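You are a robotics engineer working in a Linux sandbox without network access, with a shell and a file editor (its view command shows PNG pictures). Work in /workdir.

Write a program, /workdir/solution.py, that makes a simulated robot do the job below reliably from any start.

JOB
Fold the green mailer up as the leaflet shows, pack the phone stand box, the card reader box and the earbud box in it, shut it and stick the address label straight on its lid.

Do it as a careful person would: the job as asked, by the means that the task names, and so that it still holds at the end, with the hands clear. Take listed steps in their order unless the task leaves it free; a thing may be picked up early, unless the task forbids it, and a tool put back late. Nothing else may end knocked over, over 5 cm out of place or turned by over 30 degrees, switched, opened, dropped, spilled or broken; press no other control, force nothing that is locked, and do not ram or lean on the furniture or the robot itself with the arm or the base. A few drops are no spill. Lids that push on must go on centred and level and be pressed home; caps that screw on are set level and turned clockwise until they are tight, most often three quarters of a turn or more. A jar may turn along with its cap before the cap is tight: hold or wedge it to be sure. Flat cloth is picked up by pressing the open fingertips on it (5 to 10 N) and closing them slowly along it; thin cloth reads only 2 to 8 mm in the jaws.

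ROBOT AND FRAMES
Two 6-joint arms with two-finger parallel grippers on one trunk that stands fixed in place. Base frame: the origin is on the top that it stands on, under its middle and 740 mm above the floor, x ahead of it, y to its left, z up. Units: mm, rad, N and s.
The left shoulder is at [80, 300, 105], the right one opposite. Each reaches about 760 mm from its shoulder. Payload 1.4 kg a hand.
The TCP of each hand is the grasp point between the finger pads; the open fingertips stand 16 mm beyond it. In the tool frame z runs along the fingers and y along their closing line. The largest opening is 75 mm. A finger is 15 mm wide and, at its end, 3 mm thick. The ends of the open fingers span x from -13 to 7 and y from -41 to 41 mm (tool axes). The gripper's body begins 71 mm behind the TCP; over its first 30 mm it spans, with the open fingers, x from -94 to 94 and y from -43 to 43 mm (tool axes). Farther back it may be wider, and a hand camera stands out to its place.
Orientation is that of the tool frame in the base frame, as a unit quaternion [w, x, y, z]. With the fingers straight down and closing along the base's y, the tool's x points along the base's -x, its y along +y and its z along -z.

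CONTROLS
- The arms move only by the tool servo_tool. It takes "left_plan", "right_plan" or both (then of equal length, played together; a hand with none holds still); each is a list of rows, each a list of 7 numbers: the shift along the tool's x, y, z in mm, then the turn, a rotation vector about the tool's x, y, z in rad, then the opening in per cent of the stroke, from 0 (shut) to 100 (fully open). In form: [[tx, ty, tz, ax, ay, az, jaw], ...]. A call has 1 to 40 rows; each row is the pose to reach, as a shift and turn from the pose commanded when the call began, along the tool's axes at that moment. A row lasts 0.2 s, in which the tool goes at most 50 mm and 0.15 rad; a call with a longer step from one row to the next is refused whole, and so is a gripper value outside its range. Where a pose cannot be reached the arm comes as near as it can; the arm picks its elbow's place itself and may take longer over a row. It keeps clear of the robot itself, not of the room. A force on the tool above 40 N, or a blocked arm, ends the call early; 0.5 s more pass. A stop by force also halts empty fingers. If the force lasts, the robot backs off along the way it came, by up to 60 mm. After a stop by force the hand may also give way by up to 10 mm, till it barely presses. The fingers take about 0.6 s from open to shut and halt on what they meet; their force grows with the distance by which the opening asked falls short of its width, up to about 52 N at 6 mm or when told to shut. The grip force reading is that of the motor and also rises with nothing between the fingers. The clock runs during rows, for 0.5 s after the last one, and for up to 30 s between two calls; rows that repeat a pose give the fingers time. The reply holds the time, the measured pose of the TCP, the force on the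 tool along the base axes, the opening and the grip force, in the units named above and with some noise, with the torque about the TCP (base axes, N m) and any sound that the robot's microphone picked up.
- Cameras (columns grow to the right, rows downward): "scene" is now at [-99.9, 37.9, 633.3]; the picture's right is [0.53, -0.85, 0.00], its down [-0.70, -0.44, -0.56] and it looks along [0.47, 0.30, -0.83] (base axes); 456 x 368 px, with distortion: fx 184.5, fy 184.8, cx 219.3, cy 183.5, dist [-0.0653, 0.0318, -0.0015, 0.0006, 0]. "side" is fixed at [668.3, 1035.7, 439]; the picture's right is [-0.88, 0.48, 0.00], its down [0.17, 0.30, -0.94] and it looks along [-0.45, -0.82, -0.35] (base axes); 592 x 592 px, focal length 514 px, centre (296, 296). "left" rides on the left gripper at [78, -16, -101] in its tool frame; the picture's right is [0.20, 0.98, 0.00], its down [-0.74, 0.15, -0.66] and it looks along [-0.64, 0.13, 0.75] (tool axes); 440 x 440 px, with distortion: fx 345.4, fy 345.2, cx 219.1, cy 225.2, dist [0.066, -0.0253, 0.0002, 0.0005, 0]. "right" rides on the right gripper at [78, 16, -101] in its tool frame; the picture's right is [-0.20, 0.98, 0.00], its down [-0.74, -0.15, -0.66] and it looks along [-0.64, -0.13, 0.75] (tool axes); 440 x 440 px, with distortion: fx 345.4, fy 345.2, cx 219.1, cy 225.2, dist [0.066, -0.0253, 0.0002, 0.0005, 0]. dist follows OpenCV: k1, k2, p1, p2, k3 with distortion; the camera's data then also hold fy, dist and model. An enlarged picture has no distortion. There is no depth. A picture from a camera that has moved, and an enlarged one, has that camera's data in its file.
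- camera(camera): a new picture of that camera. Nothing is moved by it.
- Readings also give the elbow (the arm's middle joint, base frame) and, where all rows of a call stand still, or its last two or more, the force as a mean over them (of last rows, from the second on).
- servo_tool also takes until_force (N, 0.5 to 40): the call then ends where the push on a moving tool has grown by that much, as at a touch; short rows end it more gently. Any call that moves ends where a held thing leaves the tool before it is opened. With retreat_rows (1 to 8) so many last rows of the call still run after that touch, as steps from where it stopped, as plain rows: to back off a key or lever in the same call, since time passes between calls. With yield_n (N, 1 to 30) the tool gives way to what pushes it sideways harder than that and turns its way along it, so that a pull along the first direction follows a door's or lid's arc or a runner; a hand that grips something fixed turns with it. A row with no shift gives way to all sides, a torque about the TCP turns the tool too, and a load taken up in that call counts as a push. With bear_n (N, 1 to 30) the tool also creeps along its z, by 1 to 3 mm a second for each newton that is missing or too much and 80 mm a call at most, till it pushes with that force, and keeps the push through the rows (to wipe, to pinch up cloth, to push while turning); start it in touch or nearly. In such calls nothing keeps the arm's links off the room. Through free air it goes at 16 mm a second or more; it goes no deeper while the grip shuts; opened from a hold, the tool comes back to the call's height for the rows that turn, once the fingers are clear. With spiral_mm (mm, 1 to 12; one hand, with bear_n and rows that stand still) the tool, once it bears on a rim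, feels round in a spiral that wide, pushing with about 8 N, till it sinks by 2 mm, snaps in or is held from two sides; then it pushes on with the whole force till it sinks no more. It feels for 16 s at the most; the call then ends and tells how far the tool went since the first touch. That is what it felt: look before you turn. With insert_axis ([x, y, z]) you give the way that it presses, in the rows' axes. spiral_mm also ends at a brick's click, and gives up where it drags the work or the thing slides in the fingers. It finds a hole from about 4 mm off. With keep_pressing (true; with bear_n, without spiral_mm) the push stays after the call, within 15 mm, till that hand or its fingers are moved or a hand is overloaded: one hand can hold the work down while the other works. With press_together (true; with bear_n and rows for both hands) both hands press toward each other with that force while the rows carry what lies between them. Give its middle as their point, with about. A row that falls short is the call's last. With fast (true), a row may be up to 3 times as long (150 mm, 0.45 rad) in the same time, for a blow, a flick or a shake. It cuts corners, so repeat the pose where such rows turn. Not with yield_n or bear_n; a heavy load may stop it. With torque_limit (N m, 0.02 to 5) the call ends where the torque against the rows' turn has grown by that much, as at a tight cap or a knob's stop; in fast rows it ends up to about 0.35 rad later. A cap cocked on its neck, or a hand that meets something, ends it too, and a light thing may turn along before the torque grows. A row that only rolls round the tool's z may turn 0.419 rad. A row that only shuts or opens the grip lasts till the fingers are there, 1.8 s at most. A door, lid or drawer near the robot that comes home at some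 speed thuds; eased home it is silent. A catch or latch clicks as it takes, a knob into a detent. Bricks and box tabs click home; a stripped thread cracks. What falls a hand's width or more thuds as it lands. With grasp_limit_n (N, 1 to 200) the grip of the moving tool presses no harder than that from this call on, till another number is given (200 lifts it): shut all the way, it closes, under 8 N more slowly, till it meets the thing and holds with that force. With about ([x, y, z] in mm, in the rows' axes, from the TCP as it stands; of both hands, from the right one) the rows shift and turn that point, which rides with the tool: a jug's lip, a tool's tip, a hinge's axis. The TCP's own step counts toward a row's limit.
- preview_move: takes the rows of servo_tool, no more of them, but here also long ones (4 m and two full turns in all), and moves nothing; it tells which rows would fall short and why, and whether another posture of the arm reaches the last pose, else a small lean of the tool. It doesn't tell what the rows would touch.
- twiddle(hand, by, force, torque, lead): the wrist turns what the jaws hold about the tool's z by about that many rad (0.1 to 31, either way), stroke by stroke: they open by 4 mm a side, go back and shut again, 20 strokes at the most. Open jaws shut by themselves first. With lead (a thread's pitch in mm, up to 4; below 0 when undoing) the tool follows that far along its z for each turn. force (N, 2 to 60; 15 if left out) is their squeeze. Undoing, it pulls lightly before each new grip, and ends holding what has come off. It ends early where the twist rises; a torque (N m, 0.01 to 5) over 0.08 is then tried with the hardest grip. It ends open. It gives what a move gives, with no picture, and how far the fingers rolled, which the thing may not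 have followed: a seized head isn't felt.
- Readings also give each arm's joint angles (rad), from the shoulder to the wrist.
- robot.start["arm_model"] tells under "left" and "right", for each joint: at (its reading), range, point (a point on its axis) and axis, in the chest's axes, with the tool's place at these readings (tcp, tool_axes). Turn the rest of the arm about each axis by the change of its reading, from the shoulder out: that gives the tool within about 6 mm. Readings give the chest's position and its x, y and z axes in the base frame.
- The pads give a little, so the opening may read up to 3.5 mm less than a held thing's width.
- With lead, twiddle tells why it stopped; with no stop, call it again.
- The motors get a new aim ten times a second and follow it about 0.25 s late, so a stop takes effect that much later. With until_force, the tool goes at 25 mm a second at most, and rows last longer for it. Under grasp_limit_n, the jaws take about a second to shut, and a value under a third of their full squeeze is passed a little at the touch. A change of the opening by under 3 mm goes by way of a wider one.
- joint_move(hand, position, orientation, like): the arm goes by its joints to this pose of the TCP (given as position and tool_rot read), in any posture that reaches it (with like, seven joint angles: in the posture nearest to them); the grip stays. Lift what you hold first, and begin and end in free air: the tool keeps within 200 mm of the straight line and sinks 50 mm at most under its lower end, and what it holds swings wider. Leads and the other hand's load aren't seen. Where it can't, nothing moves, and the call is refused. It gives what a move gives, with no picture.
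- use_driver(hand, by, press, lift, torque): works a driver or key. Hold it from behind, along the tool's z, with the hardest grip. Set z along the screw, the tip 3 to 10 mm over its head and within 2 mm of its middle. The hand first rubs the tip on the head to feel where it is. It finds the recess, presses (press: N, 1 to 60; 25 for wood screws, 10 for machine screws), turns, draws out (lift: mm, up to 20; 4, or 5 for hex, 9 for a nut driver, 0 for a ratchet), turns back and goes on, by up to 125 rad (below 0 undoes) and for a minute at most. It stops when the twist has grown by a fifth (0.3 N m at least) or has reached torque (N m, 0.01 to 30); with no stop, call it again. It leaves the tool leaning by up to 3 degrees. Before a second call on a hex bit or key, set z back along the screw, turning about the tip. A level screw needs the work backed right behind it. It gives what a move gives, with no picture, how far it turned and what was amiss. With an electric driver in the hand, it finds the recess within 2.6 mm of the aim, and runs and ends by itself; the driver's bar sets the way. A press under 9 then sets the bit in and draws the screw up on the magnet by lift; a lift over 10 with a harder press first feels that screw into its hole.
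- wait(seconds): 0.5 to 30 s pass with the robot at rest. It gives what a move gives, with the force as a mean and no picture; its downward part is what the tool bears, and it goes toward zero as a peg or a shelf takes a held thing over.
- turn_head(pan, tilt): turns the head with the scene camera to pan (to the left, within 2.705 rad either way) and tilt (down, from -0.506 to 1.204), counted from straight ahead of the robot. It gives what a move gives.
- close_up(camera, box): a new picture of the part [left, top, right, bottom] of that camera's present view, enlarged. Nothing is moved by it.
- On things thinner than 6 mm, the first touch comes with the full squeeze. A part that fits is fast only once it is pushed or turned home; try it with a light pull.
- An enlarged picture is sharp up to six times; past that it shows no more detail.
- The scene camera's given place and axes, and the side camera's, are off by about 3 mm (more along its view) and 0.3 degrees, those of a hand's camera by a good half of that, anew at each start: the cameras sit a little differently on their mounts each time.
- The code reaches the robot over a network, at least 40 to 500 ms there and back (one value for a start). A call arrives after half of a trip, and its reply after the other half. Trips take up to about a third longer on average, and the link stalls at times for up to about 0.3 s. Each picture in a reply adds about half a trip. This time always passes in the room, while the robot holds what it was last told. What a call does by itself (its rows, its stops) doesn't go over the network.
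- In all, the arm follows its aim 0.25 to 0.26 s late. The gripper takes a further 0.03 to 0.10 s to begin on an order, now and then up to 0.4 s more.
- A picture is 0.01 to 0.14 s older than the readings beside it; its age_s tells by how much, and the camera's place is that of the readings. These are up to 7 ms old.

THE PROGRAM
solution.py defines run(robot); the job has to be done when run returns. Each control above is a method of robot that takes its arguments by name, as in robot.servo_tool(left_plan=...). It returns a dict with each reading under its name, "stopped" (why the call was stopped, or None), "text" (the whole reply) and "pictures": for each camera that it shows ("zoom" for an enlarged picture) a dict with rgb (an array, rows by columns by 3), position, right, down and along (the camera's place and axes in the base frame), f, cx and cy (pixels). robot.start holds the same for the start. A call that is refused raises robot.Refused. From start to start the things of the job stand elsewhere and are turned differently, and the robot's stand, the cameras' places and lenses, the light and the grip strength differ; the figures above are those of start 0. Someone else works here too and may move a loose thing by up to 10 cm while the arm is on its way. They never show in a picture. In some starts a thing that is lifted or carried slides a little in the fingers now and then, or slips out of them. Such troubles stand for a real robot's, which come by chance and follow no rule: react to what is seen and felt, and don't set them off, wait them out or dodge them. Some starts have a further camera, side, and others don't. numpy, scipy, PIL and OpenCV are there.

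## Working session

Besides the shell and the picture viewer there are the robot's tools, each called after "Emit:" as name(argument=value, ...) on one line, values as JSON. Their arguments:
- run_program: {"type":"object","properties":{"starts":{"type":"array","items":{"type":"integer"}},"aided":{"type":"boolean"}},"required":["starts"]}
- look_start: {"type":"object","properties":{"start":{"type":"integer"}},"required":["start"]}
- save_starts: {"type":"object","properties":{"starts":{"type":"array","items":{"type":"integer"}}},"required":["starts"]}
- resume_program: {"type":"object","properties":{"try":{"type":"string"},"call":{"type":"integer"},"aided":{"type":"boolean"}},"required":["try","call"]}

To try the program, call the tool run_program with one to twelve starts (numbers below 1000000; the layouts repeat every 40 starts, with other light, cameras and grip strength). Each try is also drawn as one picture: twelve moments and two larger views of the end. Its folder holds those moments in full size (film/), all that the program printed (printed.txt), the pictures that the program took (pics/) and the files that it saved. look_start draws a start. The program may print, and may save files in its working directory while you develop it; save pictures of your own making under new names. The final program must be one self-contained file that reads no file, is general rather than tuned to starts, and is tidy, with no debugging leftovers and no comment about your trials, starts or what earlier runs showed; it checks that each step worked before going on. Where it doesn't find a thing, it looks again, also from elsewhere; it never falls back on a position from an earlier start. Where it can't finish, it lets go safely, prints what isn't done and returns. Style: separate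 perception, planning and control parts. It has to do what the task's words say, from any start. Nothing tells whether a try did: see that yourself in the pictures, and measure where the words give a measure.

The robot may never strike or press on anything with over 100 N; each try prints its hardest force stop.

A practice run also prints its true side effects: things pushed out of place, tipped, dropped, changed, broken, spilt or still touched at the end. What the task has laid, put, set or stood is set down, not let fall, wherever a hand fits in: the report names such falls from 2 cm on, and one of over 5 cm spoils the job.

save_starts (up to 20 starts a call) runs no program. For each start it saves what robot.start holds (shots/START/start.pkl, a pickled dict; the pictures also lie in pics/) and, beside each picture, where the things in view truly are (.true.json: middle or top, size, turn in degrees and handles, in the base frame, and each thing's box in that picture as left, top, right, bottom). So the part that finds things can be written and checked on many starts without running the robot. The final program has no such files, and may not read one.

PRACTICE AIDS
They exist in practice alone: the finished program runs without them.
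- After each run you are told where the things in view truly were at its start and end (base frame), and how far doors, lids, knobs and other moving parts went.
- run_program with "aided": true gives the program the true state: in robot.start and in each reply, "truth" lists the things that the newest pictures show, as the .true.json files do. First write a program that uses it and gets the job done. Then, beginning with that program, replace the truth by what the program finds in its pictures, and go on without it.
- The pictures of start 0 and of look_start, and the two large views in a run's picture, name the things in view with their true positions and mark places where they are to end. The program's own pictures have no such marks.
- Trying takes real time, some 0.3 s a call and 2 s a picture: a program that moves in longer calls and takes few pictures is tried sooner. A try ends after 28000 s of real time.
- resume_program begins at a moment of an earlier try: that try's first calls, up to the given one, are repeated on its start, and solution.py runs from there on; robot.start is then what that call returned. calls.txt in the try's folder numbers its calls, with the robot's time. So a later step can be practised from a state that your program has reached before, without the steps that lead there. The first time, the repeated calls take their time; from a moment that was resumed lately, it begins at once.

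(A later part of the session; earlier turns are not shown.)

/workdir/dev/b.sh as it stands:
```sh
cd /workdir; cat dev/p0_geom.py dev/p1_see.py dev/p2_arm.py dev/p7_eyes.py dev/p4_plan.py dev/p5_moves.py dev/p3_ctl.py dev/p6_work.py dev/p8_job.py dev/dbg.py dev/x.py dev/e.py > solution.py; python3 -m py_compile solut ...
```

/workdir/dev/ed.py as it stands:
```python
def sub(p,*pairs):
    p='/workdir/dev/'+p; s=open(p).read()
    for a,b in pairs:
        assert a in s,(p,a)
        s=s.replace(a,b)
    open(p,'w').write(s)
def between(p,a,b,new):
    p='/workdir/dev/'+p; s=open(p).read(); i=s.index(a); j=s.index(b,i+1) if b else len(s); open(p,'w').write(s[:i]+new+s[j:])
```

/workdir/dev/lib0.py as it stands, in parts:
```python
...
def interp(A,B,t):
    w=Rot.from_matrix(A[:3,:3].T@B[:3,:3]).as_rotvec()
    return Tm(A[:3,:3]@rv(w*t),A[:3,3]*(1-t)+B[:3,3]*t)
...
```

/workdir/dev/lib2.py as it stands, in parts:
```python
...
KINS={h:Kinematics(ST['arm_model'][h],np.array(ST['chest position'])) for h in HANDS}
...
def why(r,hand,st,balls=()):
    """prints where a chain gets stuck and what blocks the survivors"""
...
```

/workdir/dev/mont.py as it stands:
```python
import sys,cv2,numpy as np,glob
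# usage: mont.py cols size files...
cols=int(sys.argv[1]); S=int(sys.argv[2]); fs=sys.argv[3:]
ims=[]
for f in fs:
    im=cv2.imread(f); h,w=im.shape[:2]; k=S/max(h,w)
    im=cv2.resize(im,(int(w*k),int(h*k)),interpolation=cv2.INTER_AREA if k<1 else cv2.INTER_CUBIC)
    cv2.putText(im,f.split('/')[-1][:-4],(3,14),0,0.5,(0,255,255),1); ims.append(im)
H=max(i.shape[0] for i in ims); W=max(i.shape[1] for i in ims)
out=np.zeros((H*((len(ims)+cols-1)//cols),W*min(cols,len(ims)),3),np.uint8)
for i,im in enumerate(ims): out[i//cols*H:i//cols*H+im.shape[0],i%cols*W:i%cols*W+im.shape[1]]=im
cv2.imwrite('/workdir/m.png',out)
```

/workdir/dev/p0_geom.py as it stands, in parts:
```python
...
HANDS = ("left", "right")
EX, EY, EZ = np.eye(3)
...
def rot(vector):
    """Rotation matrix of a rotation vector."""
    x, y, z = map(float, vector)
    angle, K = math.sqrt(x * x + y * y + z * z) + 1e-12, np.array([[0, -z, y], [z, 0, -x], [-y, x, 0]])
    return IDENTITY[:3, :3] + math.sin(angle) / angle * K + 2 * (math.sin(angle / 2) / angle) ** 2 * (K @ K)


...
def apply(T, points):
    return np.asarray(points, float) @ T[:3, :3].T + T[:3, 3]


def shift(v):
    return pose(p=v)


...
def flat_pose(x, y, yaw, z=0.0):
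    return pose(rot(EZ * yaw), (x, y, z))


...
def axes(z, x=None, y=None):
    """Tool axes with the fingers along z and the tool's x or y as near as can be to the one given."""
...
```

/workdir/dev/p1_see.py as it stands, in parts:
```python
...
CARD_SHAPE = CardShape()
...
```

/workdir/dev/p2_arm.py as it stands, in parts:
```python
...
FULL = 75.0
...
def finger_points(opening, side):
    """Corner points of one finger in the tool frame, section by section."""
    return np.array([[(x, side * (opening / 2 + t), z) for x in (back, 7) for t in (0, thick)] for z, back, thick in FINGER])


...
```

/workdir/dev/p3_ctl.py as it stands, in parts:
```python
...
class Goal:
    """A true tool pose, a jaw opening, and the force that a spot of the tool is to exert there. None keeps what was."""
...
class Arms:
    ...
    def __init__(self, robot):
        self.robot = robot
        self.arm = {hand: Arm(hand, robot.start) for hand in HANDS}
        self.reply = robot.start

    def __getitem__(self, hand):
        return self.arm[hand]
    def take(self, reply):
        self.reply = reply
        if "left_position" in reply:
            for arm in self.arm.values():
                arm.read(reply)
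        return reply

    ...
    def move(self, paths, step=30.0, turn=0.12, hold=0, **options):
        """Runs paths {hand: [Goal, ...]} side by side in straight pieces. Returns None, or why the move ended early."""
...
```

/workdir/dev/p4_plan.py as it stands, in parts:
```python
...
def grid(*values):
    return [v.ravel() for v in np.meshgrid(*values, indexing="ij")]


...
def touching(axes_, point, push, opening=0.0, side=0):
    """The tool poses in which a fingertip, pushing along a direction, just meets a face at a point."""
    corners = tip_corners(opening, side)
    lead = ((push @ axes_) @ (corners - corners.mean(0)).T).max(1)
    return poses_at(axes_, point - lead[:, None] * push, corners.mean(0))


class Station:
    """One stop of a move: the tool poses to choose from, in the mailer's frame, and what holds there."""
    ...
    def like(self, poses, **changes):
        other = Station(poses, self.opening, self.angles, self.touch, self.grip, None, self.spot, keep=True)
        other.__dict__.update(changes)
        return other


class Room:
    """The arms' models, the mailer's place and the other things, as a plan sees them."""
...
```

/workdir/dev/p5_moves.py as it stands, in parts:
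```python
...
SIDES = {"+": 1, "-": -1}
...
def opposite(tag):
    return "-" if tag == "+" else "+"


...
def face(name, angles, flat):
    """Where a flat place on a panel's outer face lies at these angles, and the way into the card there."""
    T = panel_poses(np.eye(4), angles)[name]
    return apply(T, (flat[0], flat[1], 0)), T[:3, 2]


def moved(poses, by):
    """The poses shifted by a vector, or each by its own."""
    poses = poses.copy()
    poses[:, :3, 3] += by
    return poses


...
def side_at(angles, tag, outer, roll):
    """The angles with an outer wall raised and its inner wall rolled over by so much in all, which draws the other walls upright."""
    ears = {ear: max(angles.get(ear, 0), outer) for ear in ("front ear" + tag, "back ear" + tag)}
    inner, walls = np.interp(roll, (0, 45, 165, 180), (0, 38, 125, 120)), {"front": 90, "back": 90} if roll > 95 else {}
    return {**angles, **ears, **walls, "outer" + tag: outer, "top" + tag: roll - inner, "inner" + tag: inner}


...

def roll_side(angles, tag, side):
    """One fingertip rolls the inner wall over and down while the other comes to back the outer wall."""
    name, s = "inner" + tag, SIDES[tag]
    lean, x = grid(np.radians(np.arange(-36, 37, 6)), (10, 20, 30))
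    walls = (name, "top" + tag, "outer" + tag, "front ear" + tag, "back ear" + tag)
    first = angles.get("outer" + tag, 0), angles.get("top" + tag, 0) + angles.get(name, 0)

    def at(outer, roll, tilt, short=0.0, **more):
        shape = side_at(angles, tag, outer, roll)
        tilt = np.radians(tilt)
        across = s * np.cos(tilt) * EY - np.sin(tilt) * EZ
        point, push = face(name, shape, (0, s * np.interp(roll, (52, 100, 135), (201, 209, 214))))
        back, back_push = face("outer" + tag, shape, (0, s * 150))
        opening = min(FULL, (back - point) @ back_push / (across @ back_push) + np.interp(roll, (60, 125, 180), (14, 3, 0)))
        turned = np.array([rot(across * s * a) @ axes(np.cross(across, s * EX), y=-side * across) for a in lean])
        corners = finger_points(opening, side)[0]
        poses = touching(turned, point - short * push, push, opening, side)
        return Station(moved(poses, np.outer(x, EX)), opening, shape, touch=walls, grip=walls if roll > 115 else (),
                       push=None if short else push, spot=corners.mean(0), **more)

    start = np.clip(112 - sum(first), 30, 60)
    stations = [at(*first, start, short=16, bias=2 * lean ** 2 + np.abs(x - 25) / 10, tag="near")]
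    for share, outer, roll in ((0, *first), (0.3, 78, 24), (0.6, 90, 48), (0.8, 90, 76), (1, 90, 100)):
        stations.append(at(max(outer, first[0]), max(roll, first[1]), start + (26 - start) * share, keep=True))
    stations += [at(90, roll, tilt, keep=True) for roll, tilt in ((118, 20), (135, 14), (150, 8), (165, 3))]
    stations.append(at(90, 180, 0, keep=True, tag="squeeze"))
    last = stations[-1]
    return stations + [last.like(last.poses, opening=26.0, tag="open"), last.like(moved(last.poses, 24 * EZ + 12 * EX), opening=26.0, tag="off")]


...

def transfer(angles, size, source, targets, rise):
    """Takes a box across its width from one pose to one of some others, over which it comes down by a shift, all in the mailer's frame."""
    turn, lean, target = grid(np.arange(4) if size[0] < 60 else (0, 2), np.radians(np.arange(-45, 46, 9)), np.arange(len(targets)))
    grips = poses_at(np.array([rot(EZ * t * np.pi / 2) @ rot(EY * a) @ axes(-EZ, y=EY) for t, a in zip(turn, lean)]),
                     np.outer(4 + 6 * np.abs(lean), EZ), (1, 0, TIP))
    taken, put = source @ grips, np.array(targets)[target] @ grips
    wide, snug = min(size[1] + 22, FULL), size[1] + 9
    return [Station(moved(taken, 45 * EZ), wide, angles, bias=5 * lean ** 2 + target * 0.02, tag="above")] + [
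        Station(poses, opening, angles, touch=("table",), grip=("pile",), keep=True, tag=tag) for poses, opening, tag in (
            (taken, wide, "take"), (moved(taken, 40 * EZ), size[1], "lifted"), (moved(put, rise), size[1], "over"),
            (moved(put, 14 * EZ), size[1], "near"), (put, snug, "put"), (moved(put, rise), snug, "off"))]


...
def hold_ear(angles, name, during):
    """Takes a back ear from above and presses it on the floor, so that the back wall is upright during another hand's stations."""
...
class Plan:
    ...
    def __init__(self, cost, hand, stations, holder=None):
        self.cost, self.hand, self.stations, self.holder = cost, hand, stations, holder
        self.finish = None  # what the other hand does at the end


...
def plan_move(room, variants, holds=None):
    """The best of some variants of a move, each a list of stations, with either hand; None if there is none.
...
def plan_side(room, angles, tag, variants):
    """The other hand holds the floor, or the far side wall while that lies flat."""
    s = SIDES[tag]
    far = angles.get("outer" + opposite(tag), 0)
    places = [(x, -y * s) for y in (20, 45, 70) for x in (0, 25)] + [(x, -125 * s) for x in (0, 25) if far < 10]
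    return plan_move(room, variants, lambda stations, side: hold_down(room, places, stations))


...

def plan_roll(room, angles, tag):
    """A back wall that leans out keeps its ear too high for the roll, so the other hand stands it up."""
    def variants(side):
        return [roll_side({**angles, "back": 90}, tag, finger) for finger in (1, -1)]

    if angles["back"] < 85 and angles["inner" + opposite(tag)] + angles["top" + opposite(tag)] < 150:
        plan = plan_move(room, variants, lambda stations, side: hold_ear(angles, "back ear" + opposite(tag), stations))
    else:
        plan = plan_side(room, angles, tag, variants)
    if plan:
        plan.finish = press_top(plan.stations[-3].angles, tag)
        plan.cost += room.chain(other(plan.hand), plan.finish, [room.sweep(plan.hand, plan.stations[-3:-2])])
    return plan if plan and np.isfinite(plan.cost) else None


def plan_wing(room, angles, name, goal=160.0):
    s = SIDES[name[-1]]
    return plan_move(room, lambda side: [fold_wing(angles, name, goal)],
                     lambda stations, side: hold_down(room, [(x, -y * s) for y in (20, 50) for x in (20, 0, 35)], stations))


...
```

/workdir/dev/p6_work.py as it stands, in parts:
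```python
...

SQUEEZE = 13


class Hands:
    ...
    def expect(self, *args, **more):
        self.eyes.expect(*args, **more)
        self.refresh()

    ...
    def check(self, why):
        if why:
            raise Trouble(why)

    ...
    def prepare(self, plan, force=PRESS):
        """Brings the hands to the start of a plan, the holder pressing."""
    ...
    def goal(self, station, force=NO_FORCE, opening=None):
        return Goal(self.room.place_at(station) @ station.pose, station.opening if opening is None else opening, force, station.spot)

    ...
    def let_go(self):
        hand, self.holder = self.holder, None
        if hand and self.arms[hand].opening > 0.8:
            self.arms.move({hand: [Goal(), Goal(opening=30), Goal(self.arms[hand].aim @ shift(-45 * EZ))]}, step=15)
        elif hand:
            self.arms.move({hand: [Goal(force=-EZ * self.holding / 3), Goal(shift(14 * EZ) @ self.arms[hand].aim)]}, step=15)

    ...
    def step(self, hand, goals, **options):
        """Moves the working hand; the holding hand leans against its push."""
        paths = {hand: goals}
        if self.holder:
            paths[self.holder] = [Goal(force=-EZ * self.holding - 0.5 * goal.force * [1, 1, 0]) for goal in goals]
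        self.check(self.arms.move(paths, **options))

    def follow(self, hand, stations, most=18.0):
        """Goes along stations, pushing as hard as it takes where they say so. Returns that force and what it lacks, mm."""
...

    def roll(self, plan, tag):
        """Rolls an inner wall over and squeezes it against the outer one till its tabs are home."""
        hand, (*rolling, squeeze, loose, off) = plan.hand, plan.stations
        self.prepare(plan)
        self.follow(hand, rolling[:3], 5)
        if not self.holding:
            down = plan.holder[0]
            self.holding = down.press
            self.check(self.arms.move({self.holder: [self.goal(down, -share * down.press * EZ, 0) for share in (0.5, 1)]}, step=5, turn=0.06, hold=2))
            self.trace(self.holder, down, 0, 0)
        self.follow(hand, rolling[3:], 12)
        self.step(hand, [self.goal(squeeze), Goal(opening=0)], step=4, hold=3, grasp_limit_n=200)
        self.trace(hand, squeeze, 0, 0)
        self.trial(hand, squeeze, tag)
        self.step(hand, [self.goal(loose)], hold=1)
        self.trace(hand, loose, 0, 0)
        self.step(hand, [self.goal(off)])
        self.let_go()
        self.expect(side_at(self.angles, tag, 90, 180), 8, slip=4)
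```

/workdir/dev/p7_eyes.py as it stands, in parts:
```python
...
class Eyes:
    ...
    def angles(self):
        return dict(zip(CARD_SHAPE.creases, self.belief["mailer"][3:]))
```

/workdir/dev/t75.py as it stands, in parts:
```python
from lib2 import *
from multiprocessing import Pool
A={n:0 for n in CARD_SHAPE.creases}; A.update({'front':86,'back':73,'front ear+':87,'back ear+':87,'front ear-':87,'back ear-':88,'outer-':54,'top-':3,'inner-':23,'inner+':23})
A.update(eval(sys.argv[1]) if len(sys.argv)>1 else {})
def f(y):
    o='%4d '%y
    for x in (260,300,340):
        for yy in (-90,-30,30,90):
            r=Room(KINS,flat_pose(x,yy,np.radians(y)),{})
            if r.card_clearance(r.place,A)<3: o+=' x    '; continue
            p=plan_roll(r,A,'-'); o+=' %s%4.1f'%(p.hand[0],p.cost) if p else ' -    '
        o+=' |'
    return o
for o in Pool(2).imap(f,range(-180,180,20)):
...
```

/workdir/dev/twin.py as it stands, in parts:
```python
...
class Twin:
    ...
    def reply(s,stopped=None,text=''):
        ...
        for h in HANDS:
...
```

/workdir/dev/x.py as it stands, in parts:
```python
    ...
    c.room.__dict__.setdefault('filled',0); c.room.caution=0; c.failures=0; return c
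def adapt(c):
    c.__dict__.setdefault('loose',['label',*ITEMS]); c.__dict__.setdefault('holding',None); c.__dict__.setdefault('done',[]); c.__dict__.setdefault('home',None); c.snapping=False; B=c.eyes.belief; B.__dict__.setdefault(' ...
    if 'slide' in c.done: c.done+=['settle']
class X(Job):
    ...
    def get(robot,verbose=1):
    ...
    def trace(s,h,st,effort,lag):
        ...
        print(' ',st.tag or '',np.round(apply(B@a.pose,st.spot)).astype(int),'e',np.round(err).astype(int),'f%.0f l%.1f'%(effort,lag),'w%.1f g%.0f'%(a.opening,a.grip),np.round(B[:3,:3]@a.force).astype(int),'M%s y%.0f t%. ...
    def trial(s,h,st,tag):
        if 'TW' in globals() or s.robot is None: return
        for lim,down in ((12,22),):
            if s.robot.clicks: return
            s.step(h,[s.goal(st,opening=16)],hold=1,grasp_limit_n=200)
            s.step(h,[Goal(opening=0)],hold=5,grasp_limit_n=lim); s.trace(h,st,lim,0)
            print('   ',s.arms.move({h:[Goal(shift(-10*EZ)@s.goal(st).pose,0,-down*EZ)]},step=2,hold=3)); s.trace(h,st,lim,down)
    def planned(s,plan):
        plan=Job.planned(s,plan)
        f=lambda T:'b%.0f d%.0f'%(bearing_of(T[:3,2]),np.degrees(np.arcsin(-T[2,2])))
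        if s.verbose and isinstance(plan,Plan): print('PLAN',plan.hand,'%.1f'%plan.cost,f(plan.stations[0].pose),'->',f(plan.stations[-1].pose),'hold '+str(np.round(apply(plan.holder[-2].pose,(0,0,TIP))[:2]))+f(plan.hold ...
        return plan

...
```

```bash
cd /workdir/dev; cp p5_moves.py p5_v3.py; cat > e1.py <<'EOF'
from ed import *
between('p5_moves.py','def roll_side(','def transfer(','''def roll_side(angles, tag):
    """One fingertip rolls the inner wall over and down while the other comes to back the outer wall.

    The hand leans along the wall, so that in the end its palm can press the fold down between the fingers."""
    name, s = "inner" + tag, SIDES[tag]
    lean, x = grid(np.radians(np.arange(0, 55, 6)), (-10, -20))
    walls = (name, "top" + tag, "outer" + tag, "front ear" + tag, "back ear" + tag)
    first = angles.get("outer" + tag, 0), angles.get("top" + tag, 0) + angles.get(name, 0)

    def at(outer, roll, tilt, short=0.0, **more):
        shape = side_at(angles, tag, outer, roll)
        tilt = np.radians(tilt)
        across = s * np.cos(tilt) * EY - np.sin(tilt) * EZ
        point, push = face(name, shape, (0, s * np.interp(roll, (52, 100, 135), (201, 207, 210))))
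        back, back_push = face("outer" + tag, shape, (0, s * 150))
        opening = min(FULL, (back - point) @ back_push / (across @ back_push) + np.interp(roll, (60, 125, 180), (14, 3, 0)))
        turned = np.array([rot(across * s * a) @ axes(np.cross(across, s * EX), y=-s * across) for a in lean])
        corners = finger_points(opening, s)[0]
        poses = touching(turned, point - short * push, push, opening, s)
        return Station(moved(poses, np.outer(x, EX)), opening, shape, touch=walls, grip=walls if roll > 115 else (),
                       push=None if short else push, spot=corners.mean(0), **more)

    start = np.clip(112 - sum(first), 30, 60)
    stations = [at(*first, start, short=16, bias=np.where(lean > 0.72, np.abs(lean - 0.8), np.inf), tag="near")]
    for share, outer, roll in ((0, *first), (0.3, 78, 24), (0.6, 90, 48), (0.8, 90, 76), (1, 90, 100)):
        stations.append(at(max(outer, first[0]), max(roll, first[1]), start + (26 - start) * share, keep=True))
    stations += [at(90, roll, tilt, keep=True) for roll, tilt in ((118, 20), (135, 14), (150, 8), (165, 3))]
    stations.append(at(90, 180, 0, keep=True, tag="squeeze"))
    last = stations[-1]
    return stations + [last.like(last.poses, opening=26.0, tag="open"), last.like(moved(last.poses, 36 * EZ + 12 * EX), opening=26.0, tag="off")]


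''')
between('p5_moves.py','def plan_roll(','def plan_wing(','''def plan_roll(room, angles, tag):
    """A back wall that leans out keeps its ear too high for the roll, so the other hand stands it up."""
    def variants(side):
        return [roll_side({**angles, "back": 90}, tag)]

    if angles["back"] < 85 and angles["inner" + opposite(tag)] + angles["top" + opposite(tag)] < 150:
        return plan_move(room, variants, lambda stations, side: hold_ear(angles, "back ear" + opposite(tag), stations))
    return plan_side(room, angles, tag, variants)


''')
sub('p5_moves.py',('''        self.finish = None  # what the other hand does at the end
''',''))
EOF
python3 e1.py; cat lib2.py | head -40; sh b.sh; time python3 t75.py
```

```text
import sys,os; os.environ['OPENBLAS_NUM_THREADS']='1'; sys.path.insert(0,'/workdir/dev')
for _f in ('p0_geom','p1_see','p2_arm','p4_plan','p5_moves','p3_ctl','p7_eyes','p6_work','p8_job','dbg','x'): exec(compile(open(f'/workdir/dev/{_f}.py').read(),_f,'exec'))
def things(s):
    T={}
    for f in glob.glob(f'/workdir/shots/{s%40}/pics/*.true.json'):
        for t in json.load(open(f))['things']: T[t['name'].replace('green mailer ','')]=t
    return T
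def mailer(T):
    m=T['green mailer']; y=np.radians(m['yaw']); c=np.array(m['centre'][:2]); best=None
    for k in range(4):
        M=flat_pose(*c,y+k*np.pi/2); e=0
        for n,p in PANELS.items():
            if n in TN and TN[n] in T: e+=np.linalg.norm(apply(M,[*p.outline.mean(0),0])[:2]-T[TN[n]]['centre'][:2])
        if 'inside' in T: e+=np.linalg.norm(apply(M,[-4,0,0])[:2]-T['inside']['top'][:2])
        if best is None or e<best[0]: best=e,M
    return best[1]
class FR:
    def __init__(s,n): s.start=pickle.load(open(f'/workdir/shots/{n}/start.pkl','rb'))
ST=pickle.load(open('/workdir/shots/23/start.pkl','rb'))
KINS={h:Kinematics(ST['arm_model'][h],np.array(ST['chest position'])) for h in HANDS}
_s=open('/workdir/dev/lib.py').read(); exec(_s[_s.index('def bdr'):])
def room_of(s):
    T=things(s); th={n:Box(flat_pose(*T[n]['centre'][:2],np.radians(T[n]['yaw'])),sp.size) for n,sp in ITEMS.items() if n in T}
    if 'label feeder' in T: th['feeder']=Box(flat_pose(*T['label feeder']['centre'][:2],np.radians(T['label feeder']['yaw'])),FEEDER)
    return Room(KINS,mailer(T),th)
def why(r,hand,st,balls=()):
    """prints where a chain gets stuck and what blocks the survivors"""
    c=r.chain(hand,st,balls)
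    if np.isfinite(c): print('  ok',hand,'%.1f'%c,bdr(st[len(st)//2].pose)); return
    k=r.stuck; s=st[k]; which=r.trail[-1][0] if k and s.keep else np.flatnonzero(np.isfinite(s.bias)); kin=r.kins[hand]
    T=r.place_at(s)@s.poses[which]; q=kin.solve(T)[0]; ok=(kin.slack(T)>.04)&(np.abs(q[:,4]-np.pi/2)<1.35); o=[]
    if ok.any():
        C=arm_balls(kin,q[ok],s.opening); W={n:clearance(C,{n:v},('table',*s.touch),s.grip) for n,v in r.solids(s.angles,s.place).items()}
        W['table']=clearance(C,{},s.touch); W['robot']=robot_clearance(kin,C,balls); M=np.array(list(W.values())); best=np.argsort(-M.min(0))[:2]
        o=[(bdr(s.poses[which[ok]][i]),list(W)[M[:,i].argmin()],round(float(M[:,i].min()),1)) for i in best]
    print('  stuck',hand,k,'/',len(st),s.tag,'n',len(which),'reach',int(ok.sum()),o)
real	0m11.015s
user	0m20.677s
sys	0m0.122s
```

```bash
cd /workdir/dev; cat > t77.py <<'EOF'
from lib2 import *
A={n:0 for n in CARD_SHAPE.creases}; A.update({'front':86,'back':90,'front ear+':87,'back ear+':87,'front ear-':87,'back ear-':88,'outer-':54,'top-':3,'inner-':23,'inner+':23})
for pl in eval(sys.argv[1]):
    r=Room(KINS,flat_pose(*pl[:2],np.radians(pl[2])),{}); print(pl)
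    for h in HANDS: why(r,h,roll_side(A,'-'))
EOF
python3 t77.py "[(310,0,170),(340,0,160),(340,60,140),(300,70,152),(350,-50,180),(300,0,0)]"
```

```text
(310, 0, 170)
  stuck left 1 / 13 None n 6 reach 6 [('(150,39,137)', 'inner-', -1.5), ('(150,39,137)', 'inner-', -1.5)]
  stuck right 0 / 13 near n 6 reach 0 []
(340, 0, 160)
  stuck left 1 / 13 None n 6 reach 6 [('(150,39,137)', 'inner-', -1.5), ('(150,39,137)', 'inner-', -1.5)]
  stuck right 0 / 13 near n 6 reach 0 []
(340, 60, 140)
  stuck left 1 / 13 None n 6 reach 6 [('(150,39,137)', 'inner-', -1.5), ('(150,39,137)', 'inner-', -1.5)]
  stuck right 0 / 13 near n 6 reach 0 []
(300, 70, 152)
  stuck left 1 / 13 None n 6 reach 6 [('(150,39,137)', 'inner-', -1.5), ('(150,39,137)', 'inner-', -1.5)]
  stuck right 0 / 13 near n 6 reach 0 []
(350, -50, 180)
  stuck left 1 / 13 None n 6 reach 6 [('(150,39,137)', 'inner-', -1.5), ('(150,39,137)', 'inner-', -1.5)]
  stuck right 0 / 13 near n 6 reach 0 []
(300, 0, 0)
  stuck left 0 / 13 near n 6 reach 0 []
  stuck right 0 / 13 near n 6 reach 0 []
```

```bash
cd /workdir/dev; sed -i 's/grip=walls if roll > 115 else (),/grip=walls[:5 if roll > 115 else 0 if short else 1],/' p5_moves.py; python3 t77.py "[(310,0,170),(340,0,160),(340,60,140),(350,-50,180)]"; time python3 t75.py
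```

```text
(310, 0, 170)
  ok left 0.3 (159,44,151)
  stuck right 0 / 13 near n 6 reach 0 []
(340, 0, 160)
  ok left 0.3 (159,44,151)
  stuck right 0 / 13 near n 6 reach 0 []
(340, 60, 140)
  ok left 0.3 (159,44,151)
  stuck right 0 / 13 near n 6 reach 0 []
(350, -50, 180)
  ok left 0.3 (159,44,151)
  stuck right 0 / 13 near n 6 reach 0 []
-180  l 1.9 l 1.8 l 1.5 -     | l 1.2 l 1.1 l 1.1 l 1.3 | l 1.1 l 1.1 l 1.1 l 1.1 |
-160  l 1.3 l 1.3 -     -     | l 1.1 l 1.1 l 1.2 l 1.8 | l 1.1 l 1.1 l 1.1 l 1.1 |
-140  -     -     -     -     | -     -     -     -     | -     -     l 1.2 l 1.3 |
 140  l 1.5 l 1.6 -     -     | l 1.1 l 1.2 l 1.5 l 1.6 | l 1.1 l 1.1 l 1.2 l 1.3 |
 160  -     l 1.2 l 1.2 l 1.3 | l 1.5 l 1.1 l 1.1 l 1.1 | l 1.1 l 1.1 l 1.1 l 1.1 |
real	0m14.473s
user	0m27.194s
sys	0m0.083s
```

```bash
cd /workdir/dev; grep -h SOUND ../runs/*/log.txt ../runs/*/printed.txt 2>/dev/null | sort | uniq -c | sort -rn | head -5; cat > e1.py <<'EOF'
from ed import *
between('p6_work.py','    def roll(self, plan, tag):',None,'''    def roll(self, plan, tag):
        """Rolls an inner wall over, holds it lightly against the outer one, and presses it down with the palm till its tabs click."""
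        hand, arm, (*rolling, squeeze, loose, off) = plan.hand, self.arms[plan.hand], plan.stations
        self.prepare(plan)
        self.follow(hand, rolling[:3], 5)
        if not self.holding:
            down = plan.holder[0]
            self.holding = down.press
            self.check(self.arms.move({self.holder: [self.goal(down, -share * down.press * EZ, 0) for share in (0.5, 1)]}, step=5, turn=0.06, hold=2))
            self.trace(self.holder, down, 0, 0)
        clicks = self.arms.clicks
        self.follow(hand, rolling[3:], 12)
        self.step(hand, [self.goal(squeeze), Goal(opening=0)], step=4, hold=5, grasp_limit_n=10)
        self.trace(hand, squeeze, 0, 0)
        T = self.goal(squeeze).pose
        for force in (15, 22, 30, 30, 36):
            if self.arms.clicks > clicks:
                break
            T = shift(EZ * (apply(arm.pose, PALM) - apply(T, PALM))) @ T
            why = self.arms.move({hand: [Goal(T, force=-force * share * EZ, spot=PALM) for share in (0.6, 0.8, 1)]}, hold=2)
            self.trace(hand, squeeze, force, 0)
            if why:
                print(why[:100])
                break
        self.step(hand, [Goal(T), self.goal(loose)], hold=1, grasp_limit_n=200)
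        self.trace(hand, loose, 0, 0)
        self.step(hand, [self.goal(off)])
        self.let_go()
        self.expect(side_at(self.angles, tag, 90, 180), 8, slip=4)
''')
sub('p6_work.py',('SQUEEZE = 13\n','SQUEEZE = 13\nPALM = (7, 0, -60)\n'))
sub('p3_ctl.py',('''        self.reply = robot.start

''','''        self.reply, self.clicks = robot.start, 0

'''),('''        self.reply = reply
''','''        self.reply = reply
        self.clicks += "click" in reply.get("text", "")
'''))
sub('x.py',("def adapt(c):\n","def adapt(c):\n    c.arms.__dict__.setdefault('clicks',0)\n"))
between('x.py','    def trial(','    def planned(','')
sub('p5_moves.py',('np.interp(roll, (0, 45, 165, 180), (0, 38, 125, 120))','np.interp(roll, (0, 45, 165, 179, 180), (0, 38, 125, 120, 90))'),('stations.append(at(90, 180, 0, keep=True, tag="squeeze"))','stations.append(at(90, 179, 0, keep=True, tag="squeeze"))'))
EOF
python3 e1.py; sh b.sh; grep -n "def lock_side" -A14 p8_job.py; grep -n "def attempt" -A32 p8_job.py; grep -n "def arrange" -A30 p8_job.py
```

```text
      2   SOUND heard: thud
      1   SOUND heard: thud, thud
249:    def lock_side(self, tag):
250-        plan = self.arranged(SIDE_PLACES[tag], plan_roll, tag)
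251-        self.roll(plan, tag)
252-        self.confirm(plan.hand, {"outer" + tag: 82, "inner" + tag: 160})
253-
254-    def turn_wing(self, name):
255-        plan = self.arranged(WING_PLACES[name[-1]], plan_wing, name)
256-        self.fold(plan, 18, name, 95)
257-        self.confirm(plan.hand, {name: 84})
258-
259-    def pack(self, name):
260-        """Puts a box in the middle of the mailer, on what lies there."""
261-        for _ in range(4):
262-            plan = can_grip(self.room, self.angles, name) and self.arrange(PACK_PLACES, plan_pack, name)
263-            if plan or not self.fetch(name, WORK_PLACES):
18:    def attempt(self, step, *args, tries=5):
19-        """Runs a step; after trouble it frees the hands, looks again and starts the step anew."""
20-        self.room.caution = 0
21-        for self.failures in range(tries):
22-            try:
23-                return step(*args)
24-            except Trouble as trouble:
25-                print(f"{step.__name__}: {trouble}")
26-                self.come_free()
27-                self.room.caution += 7 * ("would meet" in str(trouble))
28-                if self.failures == tries - 1:
29-                    raise
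30-                self.look_round()
31-
32-    def look(self, hand=None, worked=()):
33-        """Looks at the mailer from a hand and from the head, and from elsewhere till the creases worked on have been seen."""
34-        eyes = self.eyes
35-        if hand:
36-            eyes.track(eyes.hand_view(hand), worked)
37-        eyes.track(eyes.head_view(apply(eyes.place, (-50, 0, 40)), 230), [name for name in worked if eyes.doubt(name) > 3.5])
38-        self.refresh()
39-        for name in list(worked) * 2:
40-            if eyes.doubt(name) > 3.5 and self.go_to_see(hand, name):
41-                eyes.track(eyes.hand_view(hand), [name])
42-                self.refresh()
43-
44-    def go_to_see(self, hand, name):
45-        """Takes a hand's camera to a place nearby from which a panel's edges show."""
46-        arm, poses = self.arms[hand], panel_poses(self.room.place, self.angles)
47-        aim = apply(poses[name], (*PANELS[name].outline.mean(0), 0))
48-        q = lookouts(self.room, self.angles, hand, arm.mount, [aim], (200, 330), self.rng, [self.balls(other(hand))])
49-        way = np.linalg.norm(q - arm.true_q, axis=1)
50-        q, way = q[np.argsort(way)[:15]], np.sort(way)[:15]
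185:    def arrange(self, places, planner, *args):
186-        """A plan for a move, or None. Where it cannot be done as the mailer lies, that is first moved, to one of some places if possible."""
187-        plan, here = planner(self.room, self.angles, *args), self.room.place
188-        for place in [place for each in (places, ANY_PLACES) for place in sorted(each, key=lambda place: apart(here, place))] * bool(places):
189-            if plan:
190-                break
191-            room = self.room
192-            if room.card_clearance(place, self.angles) > 5 and planner(room.at(place), self.angles, *args) and mailer_path(room, self.angles, place):
193-                self.move_mailer(place, 10)
194-                plan = planner(self.room, self.angles, *args)
195-        return plan
196-
197:    def arranged(self, places, planner, *args):
198-        return self.planned(self.arrange(places, planner, *args))
199-
200-    def lift(self, name, wanted):
201-        """Pinches a flap up till it rests at an angle."""
202-        plan = self.arranged(FLAT_PLACES * (name != "front"), plan_pinch, name)
203-        self.pinch(plan, name, wanted)
204-        self.confirm(plan.hand, {name: wanted - 6})
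205-
206-    def move_mailer(self, goal, tolerance=30):
207-        for _ in range(8):
208-            if apart(self.room.place, goal) < tolerance:
209-                return
210-            plan = self.planned(plan_slide(self.room, self.angles, self.planned(mailer_path(self.room, self.angles, goal))))
211-            self.slide(plan)
212-            self.look(plan.hand)
213-        raise Trouble("the mailer did not follow")
214-
215-    def settle_in(self):
216-        """Clears the way to where the work is done, and takes the blank there."""
217-        bare = self.room.without("feeder", *self.loose)
218-        goals = (place for place in FLAT_PLACES if bare.card_clearance(place, self.angles) > 5)
219-        path = self.planned(next(filter(None, (mailer_path(bare, self.angles, goal) for goal in goals)), None))
220-        self.clear(path[::2] + path[-1:] + WORK_PLACES)
221-        self.clear_feeder(path[-1:] + WORK_PLACES)
222-        self.move_mailer(path[-1], 15)
223-
224-    def stand_front(self):
225-        plan = self.arranged(FLAT_PLACES, plan_bend_front)
226-        self.bend_front(plan, 15)
227-        self.confirm(plan.hand, {"front": 76})
```

Emit:
resume_program(try="058_start25", call=501, aided=true)

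```text
start 25: the program ran to its end; ended at 1146 s after 100 calls; force stops 0; side effects: none; picture: runs/068_start25/film.png
truly, at the start (base frame, mm): green mailer middle [312.0, 292.0, 2.0], turned 55.0 degrees; phone stand box middle [265.0, -29.0, 9.0], turned -42.0 degrees; green mailer inside top [309.0, 295.0, 3.0], turned 55.0 degrees; card reader box middle [85.0, 73.0, 9.0], turned 162.0 degrees; earbud box middle [311.0, -148.0, 10.0], turned -135.0 degrees; address label middle [118.0, 618.0, 75.0], turned 120.0 degrees; green mailer front wall middle [389.0, 239.0, 2.0], turned to 0.0 degrees (shut 90.0, open 0.0); green mailer right front ear middle [461.0, 344.0, 2.0], turned to -0.0 degrees (shut 90.0, open 0.0); green mailer right outer wall middle [390.0, 404.0, 2.0], turned to 0.0 degrees (shut 90.0, open 0.0); green mailer right wall top middle [411.0, 433.0, 2.0], turned to 0.0 degrees (shut 90.0, open 0.0); green mailer right inner wall middle [431.0, 462.0, 2.0], turned to 0.0 degrees (shut 90.0, open 0.0); green mailer back wall middle [235.0, 346.0, 2.0], turned to -0.0 degrees (shut 90.0, open 0.0); green mailer right back ear middle [309.0, 450.0, 2.0], turned to 0.0 degrees (shut 90.0, open 0.0); green mailer left front ear middle [316.0, 135.0, 2.0], turned to -0.0 degrees (shut 90.0, open 0.0); green mailer left outer wall middle [235.0, 181.0, 2.0], turned to 0.0 degrees (shut 90.0, open 0.0); green mailer left wall top middle [214.0, 151.0, 2.0], turned to 0.0 degrees (shut 90.0, open 0.0)
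truly, at the end (base frame, mm): green mailer middle [305.0, -34.0, 2.0], turned -70.0 degrees; phone stand box middle [273.0, 644.0, 9.0], turned 44.0 degrees; green mailer inside top [309.0, -33.0, 3.0], turned -70.0 degrees; card reader box middle [277.0, -325.0, 9.0], turned 179.0 degrees; earbud box middle [369.0, 717.0, 10.0], turned -45.0 degrees; address label middle [118.0, 618.0, 75.0], turned 120.0 degrees; green mailer right front ear middle [305.0, -157.0, 34.0], turned to 56.3 degrees (shut 90.0, open 0.0); green mailer left wall top middle [259.0, 94.0, 61.0], turned to 28.8 degrees (shut 90.0, open 0.0); green mailer left inner wall middle [270.0, 65.0, 73.0], turned to 76.4 degrees (shut 90.0, open 0.0); green mailer right inner wall middle [367.0, -206.0, 46.0], turned to 61.4 degrees (shut 90.0, open 0.0); green mailer left front ear middle [237.0, 49.0, 35.0], turned to 87.8 degrees (shut 90.0, open 0.0); green mailer right outer wall middle [351.0, -162.0, 8.0], turned to 11.1 degrees (shut 90.0, open 0.0); green mailer front wall middle [245.0, -56.0, 34.0], turned to 85.5 degrees (shut 90.0, open 0.0); green mailer right back ear middle [381.0, -118.0, 39.0], turned to 81.3 degrees (shut 90.0, open 0.0); green mailer right wall top middle [363.0, -195.0, 15.0], turned to 2.1 degrees (shut 90.0, open 0.0); green mailer left outer wall middle [265.0, 79.0, 30.0], turned to 59.3 degrees (shut 90.0, open 0.0)
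truly, parts that move: green mailer front wall turns from 90 (shut) to 0 (open) degrees: 0 at the start, 0 to 89.8 on the way, 85.5 at the end; green mailer right front ear turns from 90 (shut) to 0 (open) degrees: -0 at the start, -0 to 56.9 on the way, 56.3 at the end; green mailer right outer wall turns from 90 (shut) to 0 (open) degrees: 0 at the start, 0 to 11.9 on the way, 11.1 at the end; green mailer right wall top turns from 90 (shut) to 0 (open) degrees: 0 at the start, 0 to 2.2 on the way, 2.1 at the end; green mailer right inner wall turns from 90 (shut) to 0 (open) degrees: 0 at the start, 0 to 62 on the way, 61.4 at the end; green mailer back wall turns from 90 (shut) to 0 (open) degrees: -0 at the start, -0 to 63 on the way, 63 at the end; green mailer right back ear turns from 90 (shut) to 0 (open) degrees: 0 at the start, 0 to 137.3 on the way, 81.3 at the end; green mailer left front ear turns from 90 (shut) to 0 (open) degrees: -0 at the start, -0 to 90.1 on the way, 87.8 at the end
Trouble('the outer- panel did not stay folded')
```

```bash
cd /workdir; d=$(ls -d runs/* | tail -1); echo $d; grep -A40 'hold \[-[45]' $d/log.txt | cut -c1-200 | head -70; ls $d
```

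```text
runs/068_start25
PLAN left 0.6 b148 d38 -> b180 d48 hold [-49. 102.]b-171 d69
   see77 right True 49/67 err [0 0] -0.3 t0 1.6s
  astride [-49 103  53] e [0 1 2] f0 l0.0 w29.8 g0 [1 1 3] M[0 0] y0 t0 be+=81
  grip [-50 102  52] e [-1  0  1] f0 l0.0 w1.9 g57 [-1  0  6] M[-3  0] y-2 t0 be+=85
  down [-50 102  52] e [-24   0  14] f0 l0.0 w1.9 g57 [-1  0  6] M[-3  0] y-2 t0 be+=85 fe-=87 outer-=53 top-=2 inner-=22
   see78 left True 41/57 err [-2  2] 0.1 t0 2.1s
   see79 scene True 224/302 err [-1  1] 0.2 t0 0.1s
  near [  -9 -172   80] e [1 1 1] f0 l0.0 w26.9 g0 [0 1 1] M[0 1] y-0 t0 be+=85
   [ -10 -154   86] e [0 3 3] f3 l-4.0 w26.9 g0 [-2 -4 -3] M[0 1] y-0 t0 be+=85 outer-=56
   [  -9 -117   97] e [ 1 -1 -2] f1 l0.2 w26.9 g0 [-2 -3 -3] M[0 1] y1 t0 be+=86 outer-=80
  down [-24 102  36] e [ 1  0 -2] f0 l0.0 w1.9 g57 [ 1  0 16] M[0 1] y-0 t1 be+=86 outer+=7 fe-=88 outer-=80 top-=2 inner-=22 wing-=-3
   [-15 -92  93] e [-5 -6 -2] f0 l3.0 w37.5 g0 [-1 -7  1] M[0 1] y-0 t0 be+=86 outer+=7 fe-=90 outer-=90 top-=8 inner-=36 wing-=-6
   [-15 -79  85] e [-5 -5 -1] f3 l0.8 w46.7 g0 [-1 -7  2] M[0 1] y-0 t0 be+=86 fe-=90 outer-=90 top-=15 inner-=60 wing-=-4
   [-17 -65  79] e [-7  2  6] f3 l6.4 w47.0 g2 [-2 -3  3] M[0 1] y-0 t0 be+=86 fe-=90 outer-=90 top-=15 inner-=75 wing-=-4
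   [-16 -67  76] e [-6  0  3] f6 l3.2 w47.0 g0 [0 2 3] M[0 1] y-0 t0 be+=86 fe-=90 outer-=90 top-=15 inner-=80 wing-=-3
   [-13 -73  60] e [-3 -5 -1] f7 l-3.5 w41.8 g1 [-2 -2  1] M[0 1] y-0 t0 be+=86 fe-=90 outer-=90 top-=15 inner-=106 wing-=-3
   [-14 -77  50] e [-4 -6 -1] f6 l-4.6 w35.2 g1 [ 0 -2  1] M[0 1] y-0 t0 be+=86 fe-=90 outer-=90 top-=15 inner-=125
   [-12 -82  42] e [-2 -5 -1] f5 l-4.8 w26.3 g1 [-2 -2  0] M[0 1] y-0 t0 be+=86 fe-=90 outer-=90 top-=14 inner-=138
   [-12 -87  40] e [-2 -1  2] f3 l-0.9 w18.0 g11 [-1  0  3] M[0 1] y-0 t0 be+=86 fe-=90 outer-=90 top-=27 inner-=134
  squeeze [-14 -92  39] e [-4  2  5] f0 l0.0 w17.1 g6 [ 1 -3  6] M[0 1] y-0 t0 be+=86 fe-=90 outer-=90 top-=32 inner-=131
  squeeze [-14 -93  38] e [-4  1  4] f15 l0.0 w16.7 g8 [1 0 5] M[0 1] y-0 t0 be+=86 fe-=90 outer-=90 top-=34 inner-=131
  squeeze [-14 -92  37] e [-4  1  2] f22 l0.0 w15.3 g7 [2 0 8] M[0 1] y-0 t0 be+=86 fe-=90 outer-=90 top-=39 inner-=129
  squeeze [-13 -93  31] e [-3  1 -3] f30 l0.0 w14.1 g6 [-1  1  8] M[0 1] y-0 t0 be+=86 fe-=90 outer-=90 top-=45 inner-=126
  squeeze [-14 -95  27] e [-4 -1 -7] f30 l0.0 w10.9 g7 [ 2 -1  9] M[0 1] y-0 t0 be+=86 fe-=90 outer-=90 top-=52 inner-=124
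  squeeze [-13 -96  20] e [ -3  -2 -14] f36 l0.0 w9.6 g6 [-1 -1  6] M[0 1] y-0 t0 be+=86 fe-=90 outer-=90 top-=57 inner-=121
  open [-14 -89  36] e [-4  4  2] f0 l0.0 w26.5 g1 [ 0  2 -3] M[-2  1] y-0 t0 be+=86 fe-=89 outer-=89 top-=40 inner-=116
   see80 left False 224/302 err [0 4] -1.8 t0 4.0s outer-=90~8(77)
   see81 scene True 150/178 err [0 2] -0.5 t0 2.1s outer-=90~8(77) inner-=90~8(84)
   see82 left False 150/178 err [0 3] -0.5 t0 3.5s outer-=90~8(59) inner-=90~8(76)
   see83 left True 34/54 err [0 3] -0.7 t0 2.7s outer-=81~2(59) inner-=90~8(76)
   see84 left True 106/191 err [0 3] -0.5 t0 3.5s backe+=90~2(81) inner-=90~8(76)
FIX {'outer-': '81>59'}
lock_side: the outer- panel did not stay folded
Traceback (most recent call last):
  File "solution.py", line 2826, in attempt
    return step(*args)
  File "solution.py", line 3055, in lock_side
    self.confirm(plan.hand, {"outer" + tag: 82, "inner" + tag: 160})
    ~~~~~~~~~~~~^^^^^^^^^^^^^^^^^^^^^^^^^^^^^^^^^^^^^^^^^^^^^^^^^^^^
  File "solution.py", line 2865, in confirm
    raise Trouble(f"the {name} panel did not stay folded")
calls.txt
ck_again0_1026.8.pkl
film
film.png
log.txt
pics
printed.txt
s24_roll.png
s25_headroll.png
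s26_astride.png
s27_grip.png
s28_slide.png
s29_astride.png
s30_grip.png
s31_down.png
s32_near.png
s33_.png
s34_.png
s35_down.png
s36_.png
s37_.png
s38_.png
s39_.png
s40_.png
s41_.png
s42_.png
s43_.png
s44_squeeze.png
s45_squeeze.png
s46_squeeze.png
s47_squeeze.png
s48_squeeze.png
s49_squeeze.png
s50_open.png
solution.py
v069.pkl
v070.pkl
v071.pkl
v072.pkl
v073.pkl
v074.pkl
v075.pkl
v076.pkl
v077.pkl
v078.pkl
v079.pkl
v080.pkl
v081.pkl
v082.pkl
v083.pkl
v084.pkl
```

```bash
cd /workdir; python3 dev/mont.py 3 400 runs/068_start25/s44_squeeze.png runs/068_start25/s49_squeeze.png runs/068_start25/s50_open.png
```

```text
(no output)
```

View /workdir/m.png

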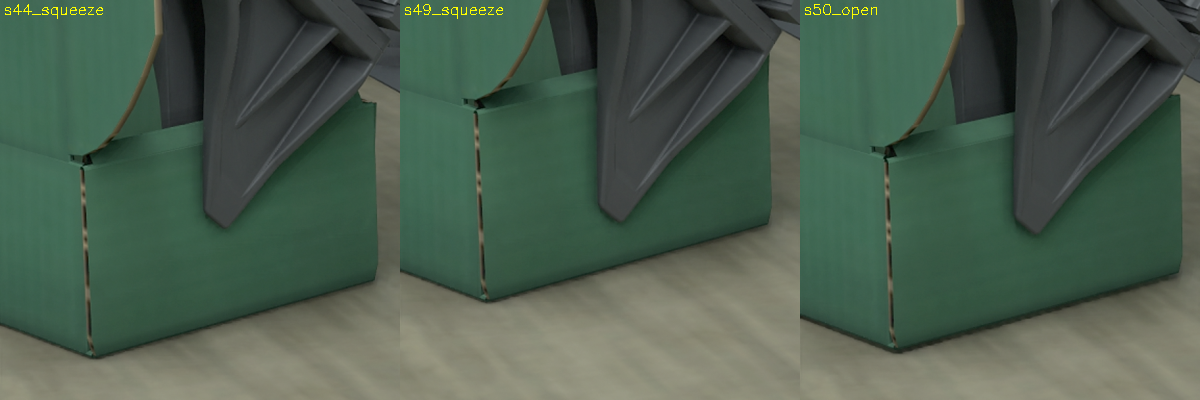

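```bash
cd /workdir/dev; cat > e1.py <<'EOF'
from ed import *
sub('p5_moves.py',('grid(np.radians(np.arange(0, 55, 6)), (-10, -20))','grid(np.radians((48, 51)), (-18, -24))'),('bias=np.where(lean > 0.72, np.abs(lean - 0.8), np.inf), ','bias=-lean, '))
sub('p6_work.py',('''        T = self.goal(squeeze).pose
        for force in (15, 22, 30, 30, 36):
''','''        T = shift(-14 * EZ) @ self.goal(squeeze).pose
        self.step(hand, [Goal(T)], step=3, hold=2)
        self.trace(hand, squeeze, 0, 0)
        for force in (22, 30, 30, 30, 36):
'''),('PALM = (7, 0, -60)','PALM = (7, 0, -71)'))
EOF
python3 e1.py; sh b.sh; python3 t77.py "[(310,0,170),(305,-34,-160)]"
```

```text
(310, 0, 170)
  ok left 0.6 (163,39,154)
  stuck right 0 / 13 near n 4 reach 0 []
(305, -34, -160)
  ok left 0.6 (163,39,154)
  ok right 0.6 (163,39,154)
```

Emit:
resume_program(try="058_start25", call=501, aided=true)

```text
start 25: the program ran to its end; ended at 1136 s after 96 calls; force stops 0; side effects: none; picture: runs/069_start25/film.png
truly, at the start (base frame, mm): green mailer middle [312.0, 292.0, 2.0], turned 55.0 degrees; phone stand box middle [265.0, -29.0, 9.0], turned -42.0 degrees; green mailer inside top [309.0, 295.0, 3.0], turned 55.0 degrees; card reader box middle [85.0, 73.0, 9.0], turned 162.0 degrees; earbud box middle [311.0, -148.0, 10.0], turned -135.0 degrees; address label middle [118.0, 618.0, 75.0], turned 120.0 degrees; green mailer front wall middle [389.0, 239.0, 2.0], turned to 0.0 degrees (shut 90.0, open 0.0); green mailer right front ear middle [461.0, 344.0, 2.0], turned to -0.0 degrees (shut 90.0, open 0.0); green mailer right outer wall middle [390.0, 404.0, 2.0], turned to 0.0 degrees (shut 90.0, open 0.0); green mailer right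 wall top middle [411.0, 433.0, 2.0], turned to 0.0 degrees (shut 90.0, open 0.0); green mailer right inner wall middle [431.0, 462.0, 2.0], turned to 0.0 degrees (shut 90.0, open 0.0); green mailer back wall middle [235.0, 346.0, 2.0], turned to -0.0 degrees (shut 90.0, open 0.0); green mailer right back ear middle [309.0, 450.0, 2.0], turned to 0.0 degrees (shut 90.0, open 0.0); green mailer left front ear middle [316.0, 135.0, 2.0], turned to -0.0 degrees (shut 90.0, open 0.0); green mailer left outer wall middle [235.0, 181.0, 2.0], turned to 0.0 degrees (shut 90.0, open 0.0); green mailer left wall top middle [214.0, 151.0, 2.0], turned to 0.0 degrees (shut 90.0, open 0.0)
truly, at the end (base frame, mm): green mailer middle [304.0, -37.0, 2.0], turned -69.0 degrees; phone stand box middle [273.0, 644.0, 9.0], turned 44.0 degrees; green mailer inside top [307.0, -36.0, 3.0], turned -69.0 degrees; card reader box middle [277.0, -325.0, 9.0], turned 179.0 degrees; earbud box middle [369.0, 717.0, 10.0], turned -45.0 degrees; address label middle [118.0, 618.0, 75.0], turned 120.0 degrees; green mailer right front ear middle [307.0, -159.0, 34.0], turned to 56.2 degrees (shut 90.0, open 0.0); green mailer right inner wall middle [370.0, -208.0, 45.0], turned to 61.6 degrees (shut 90.0, open 0.0); green mailer left inner wall middle [266.0, 60.0, 71.0], turned to 76.0 degrees (shut 90.0, open 0.0); green mailer right outer wall middle [352.0, -164.0, 7.0], turned to 10.3 degrees (shut 90.0, open 0.0); green mailer front wall middle [244.0, -60.0, 34.0], turned to 86.0 degrees (shut 90.0, open 0.0); green mailer right back ear middle [382.0, -119.0, 39.0], turned to 80.0 degrees (shut 90.0, open 0.0); green mailer right wall top middle [365.0, -196.0, 14.0], turned to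 2.2 degrees (shut 90.0, open 0.0); green mailer left wall top middle [254.0, 90.0, 61.0], turned to 33.4 degrees (shut 90.0, open 0.0); green mailer left front ear middle [233.0, 44.0, 35.0], turned to 87.8 degrees (shut 90.0, open 0.0); green mailer left outer wall middle [260.0, 75.0, 30.0], turned to 59.3 degrees (shut 90.0, open 0.0)
truly, parts that move: green mailer front wall turns from 90 (shut) to 0 (open) degrees: 0 at the start, 0 to 89.9 on the way, 86 at the end; green mailer right front ear turns from 90 (shut) to 0 (open) degrees: -0 at the start, -0 to 56.9 on the way, 56.2 at the end; green mailer right outer wall turns from 90 (shut) to 0 (open) degrees: 0 at the start, 0 to 11.9 on the way, 10.3 at the end; green mailer right wall top turns from 90 (shut) to 0 (open) degrees: 0 at the start, 0 to 2.2 on the way, 2.2 at the end; green mailer right inner wall turns from 90 (shut) to 0 (open) degrees: 0 at the start, 0 to 62 on the way, 61.6 at the end; green mailer back wall turns from 90 (shut) to 0 (open) degrees: -0 at the start, -0 to 74.5 on the way, 74.5 at the end; green mailer right back ear turns from 90 (shut) to 0 (open) degrees: 0 at the start, 0 to 136.9 on the way, 80 at the end; green mailer left front ear turns from 90 (shut) to 0 (open) degrees: -0 at the start, -0 to 90.2 on the way, 87.8 at the end
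Trouble('the outer- panel did not stay folded')
```

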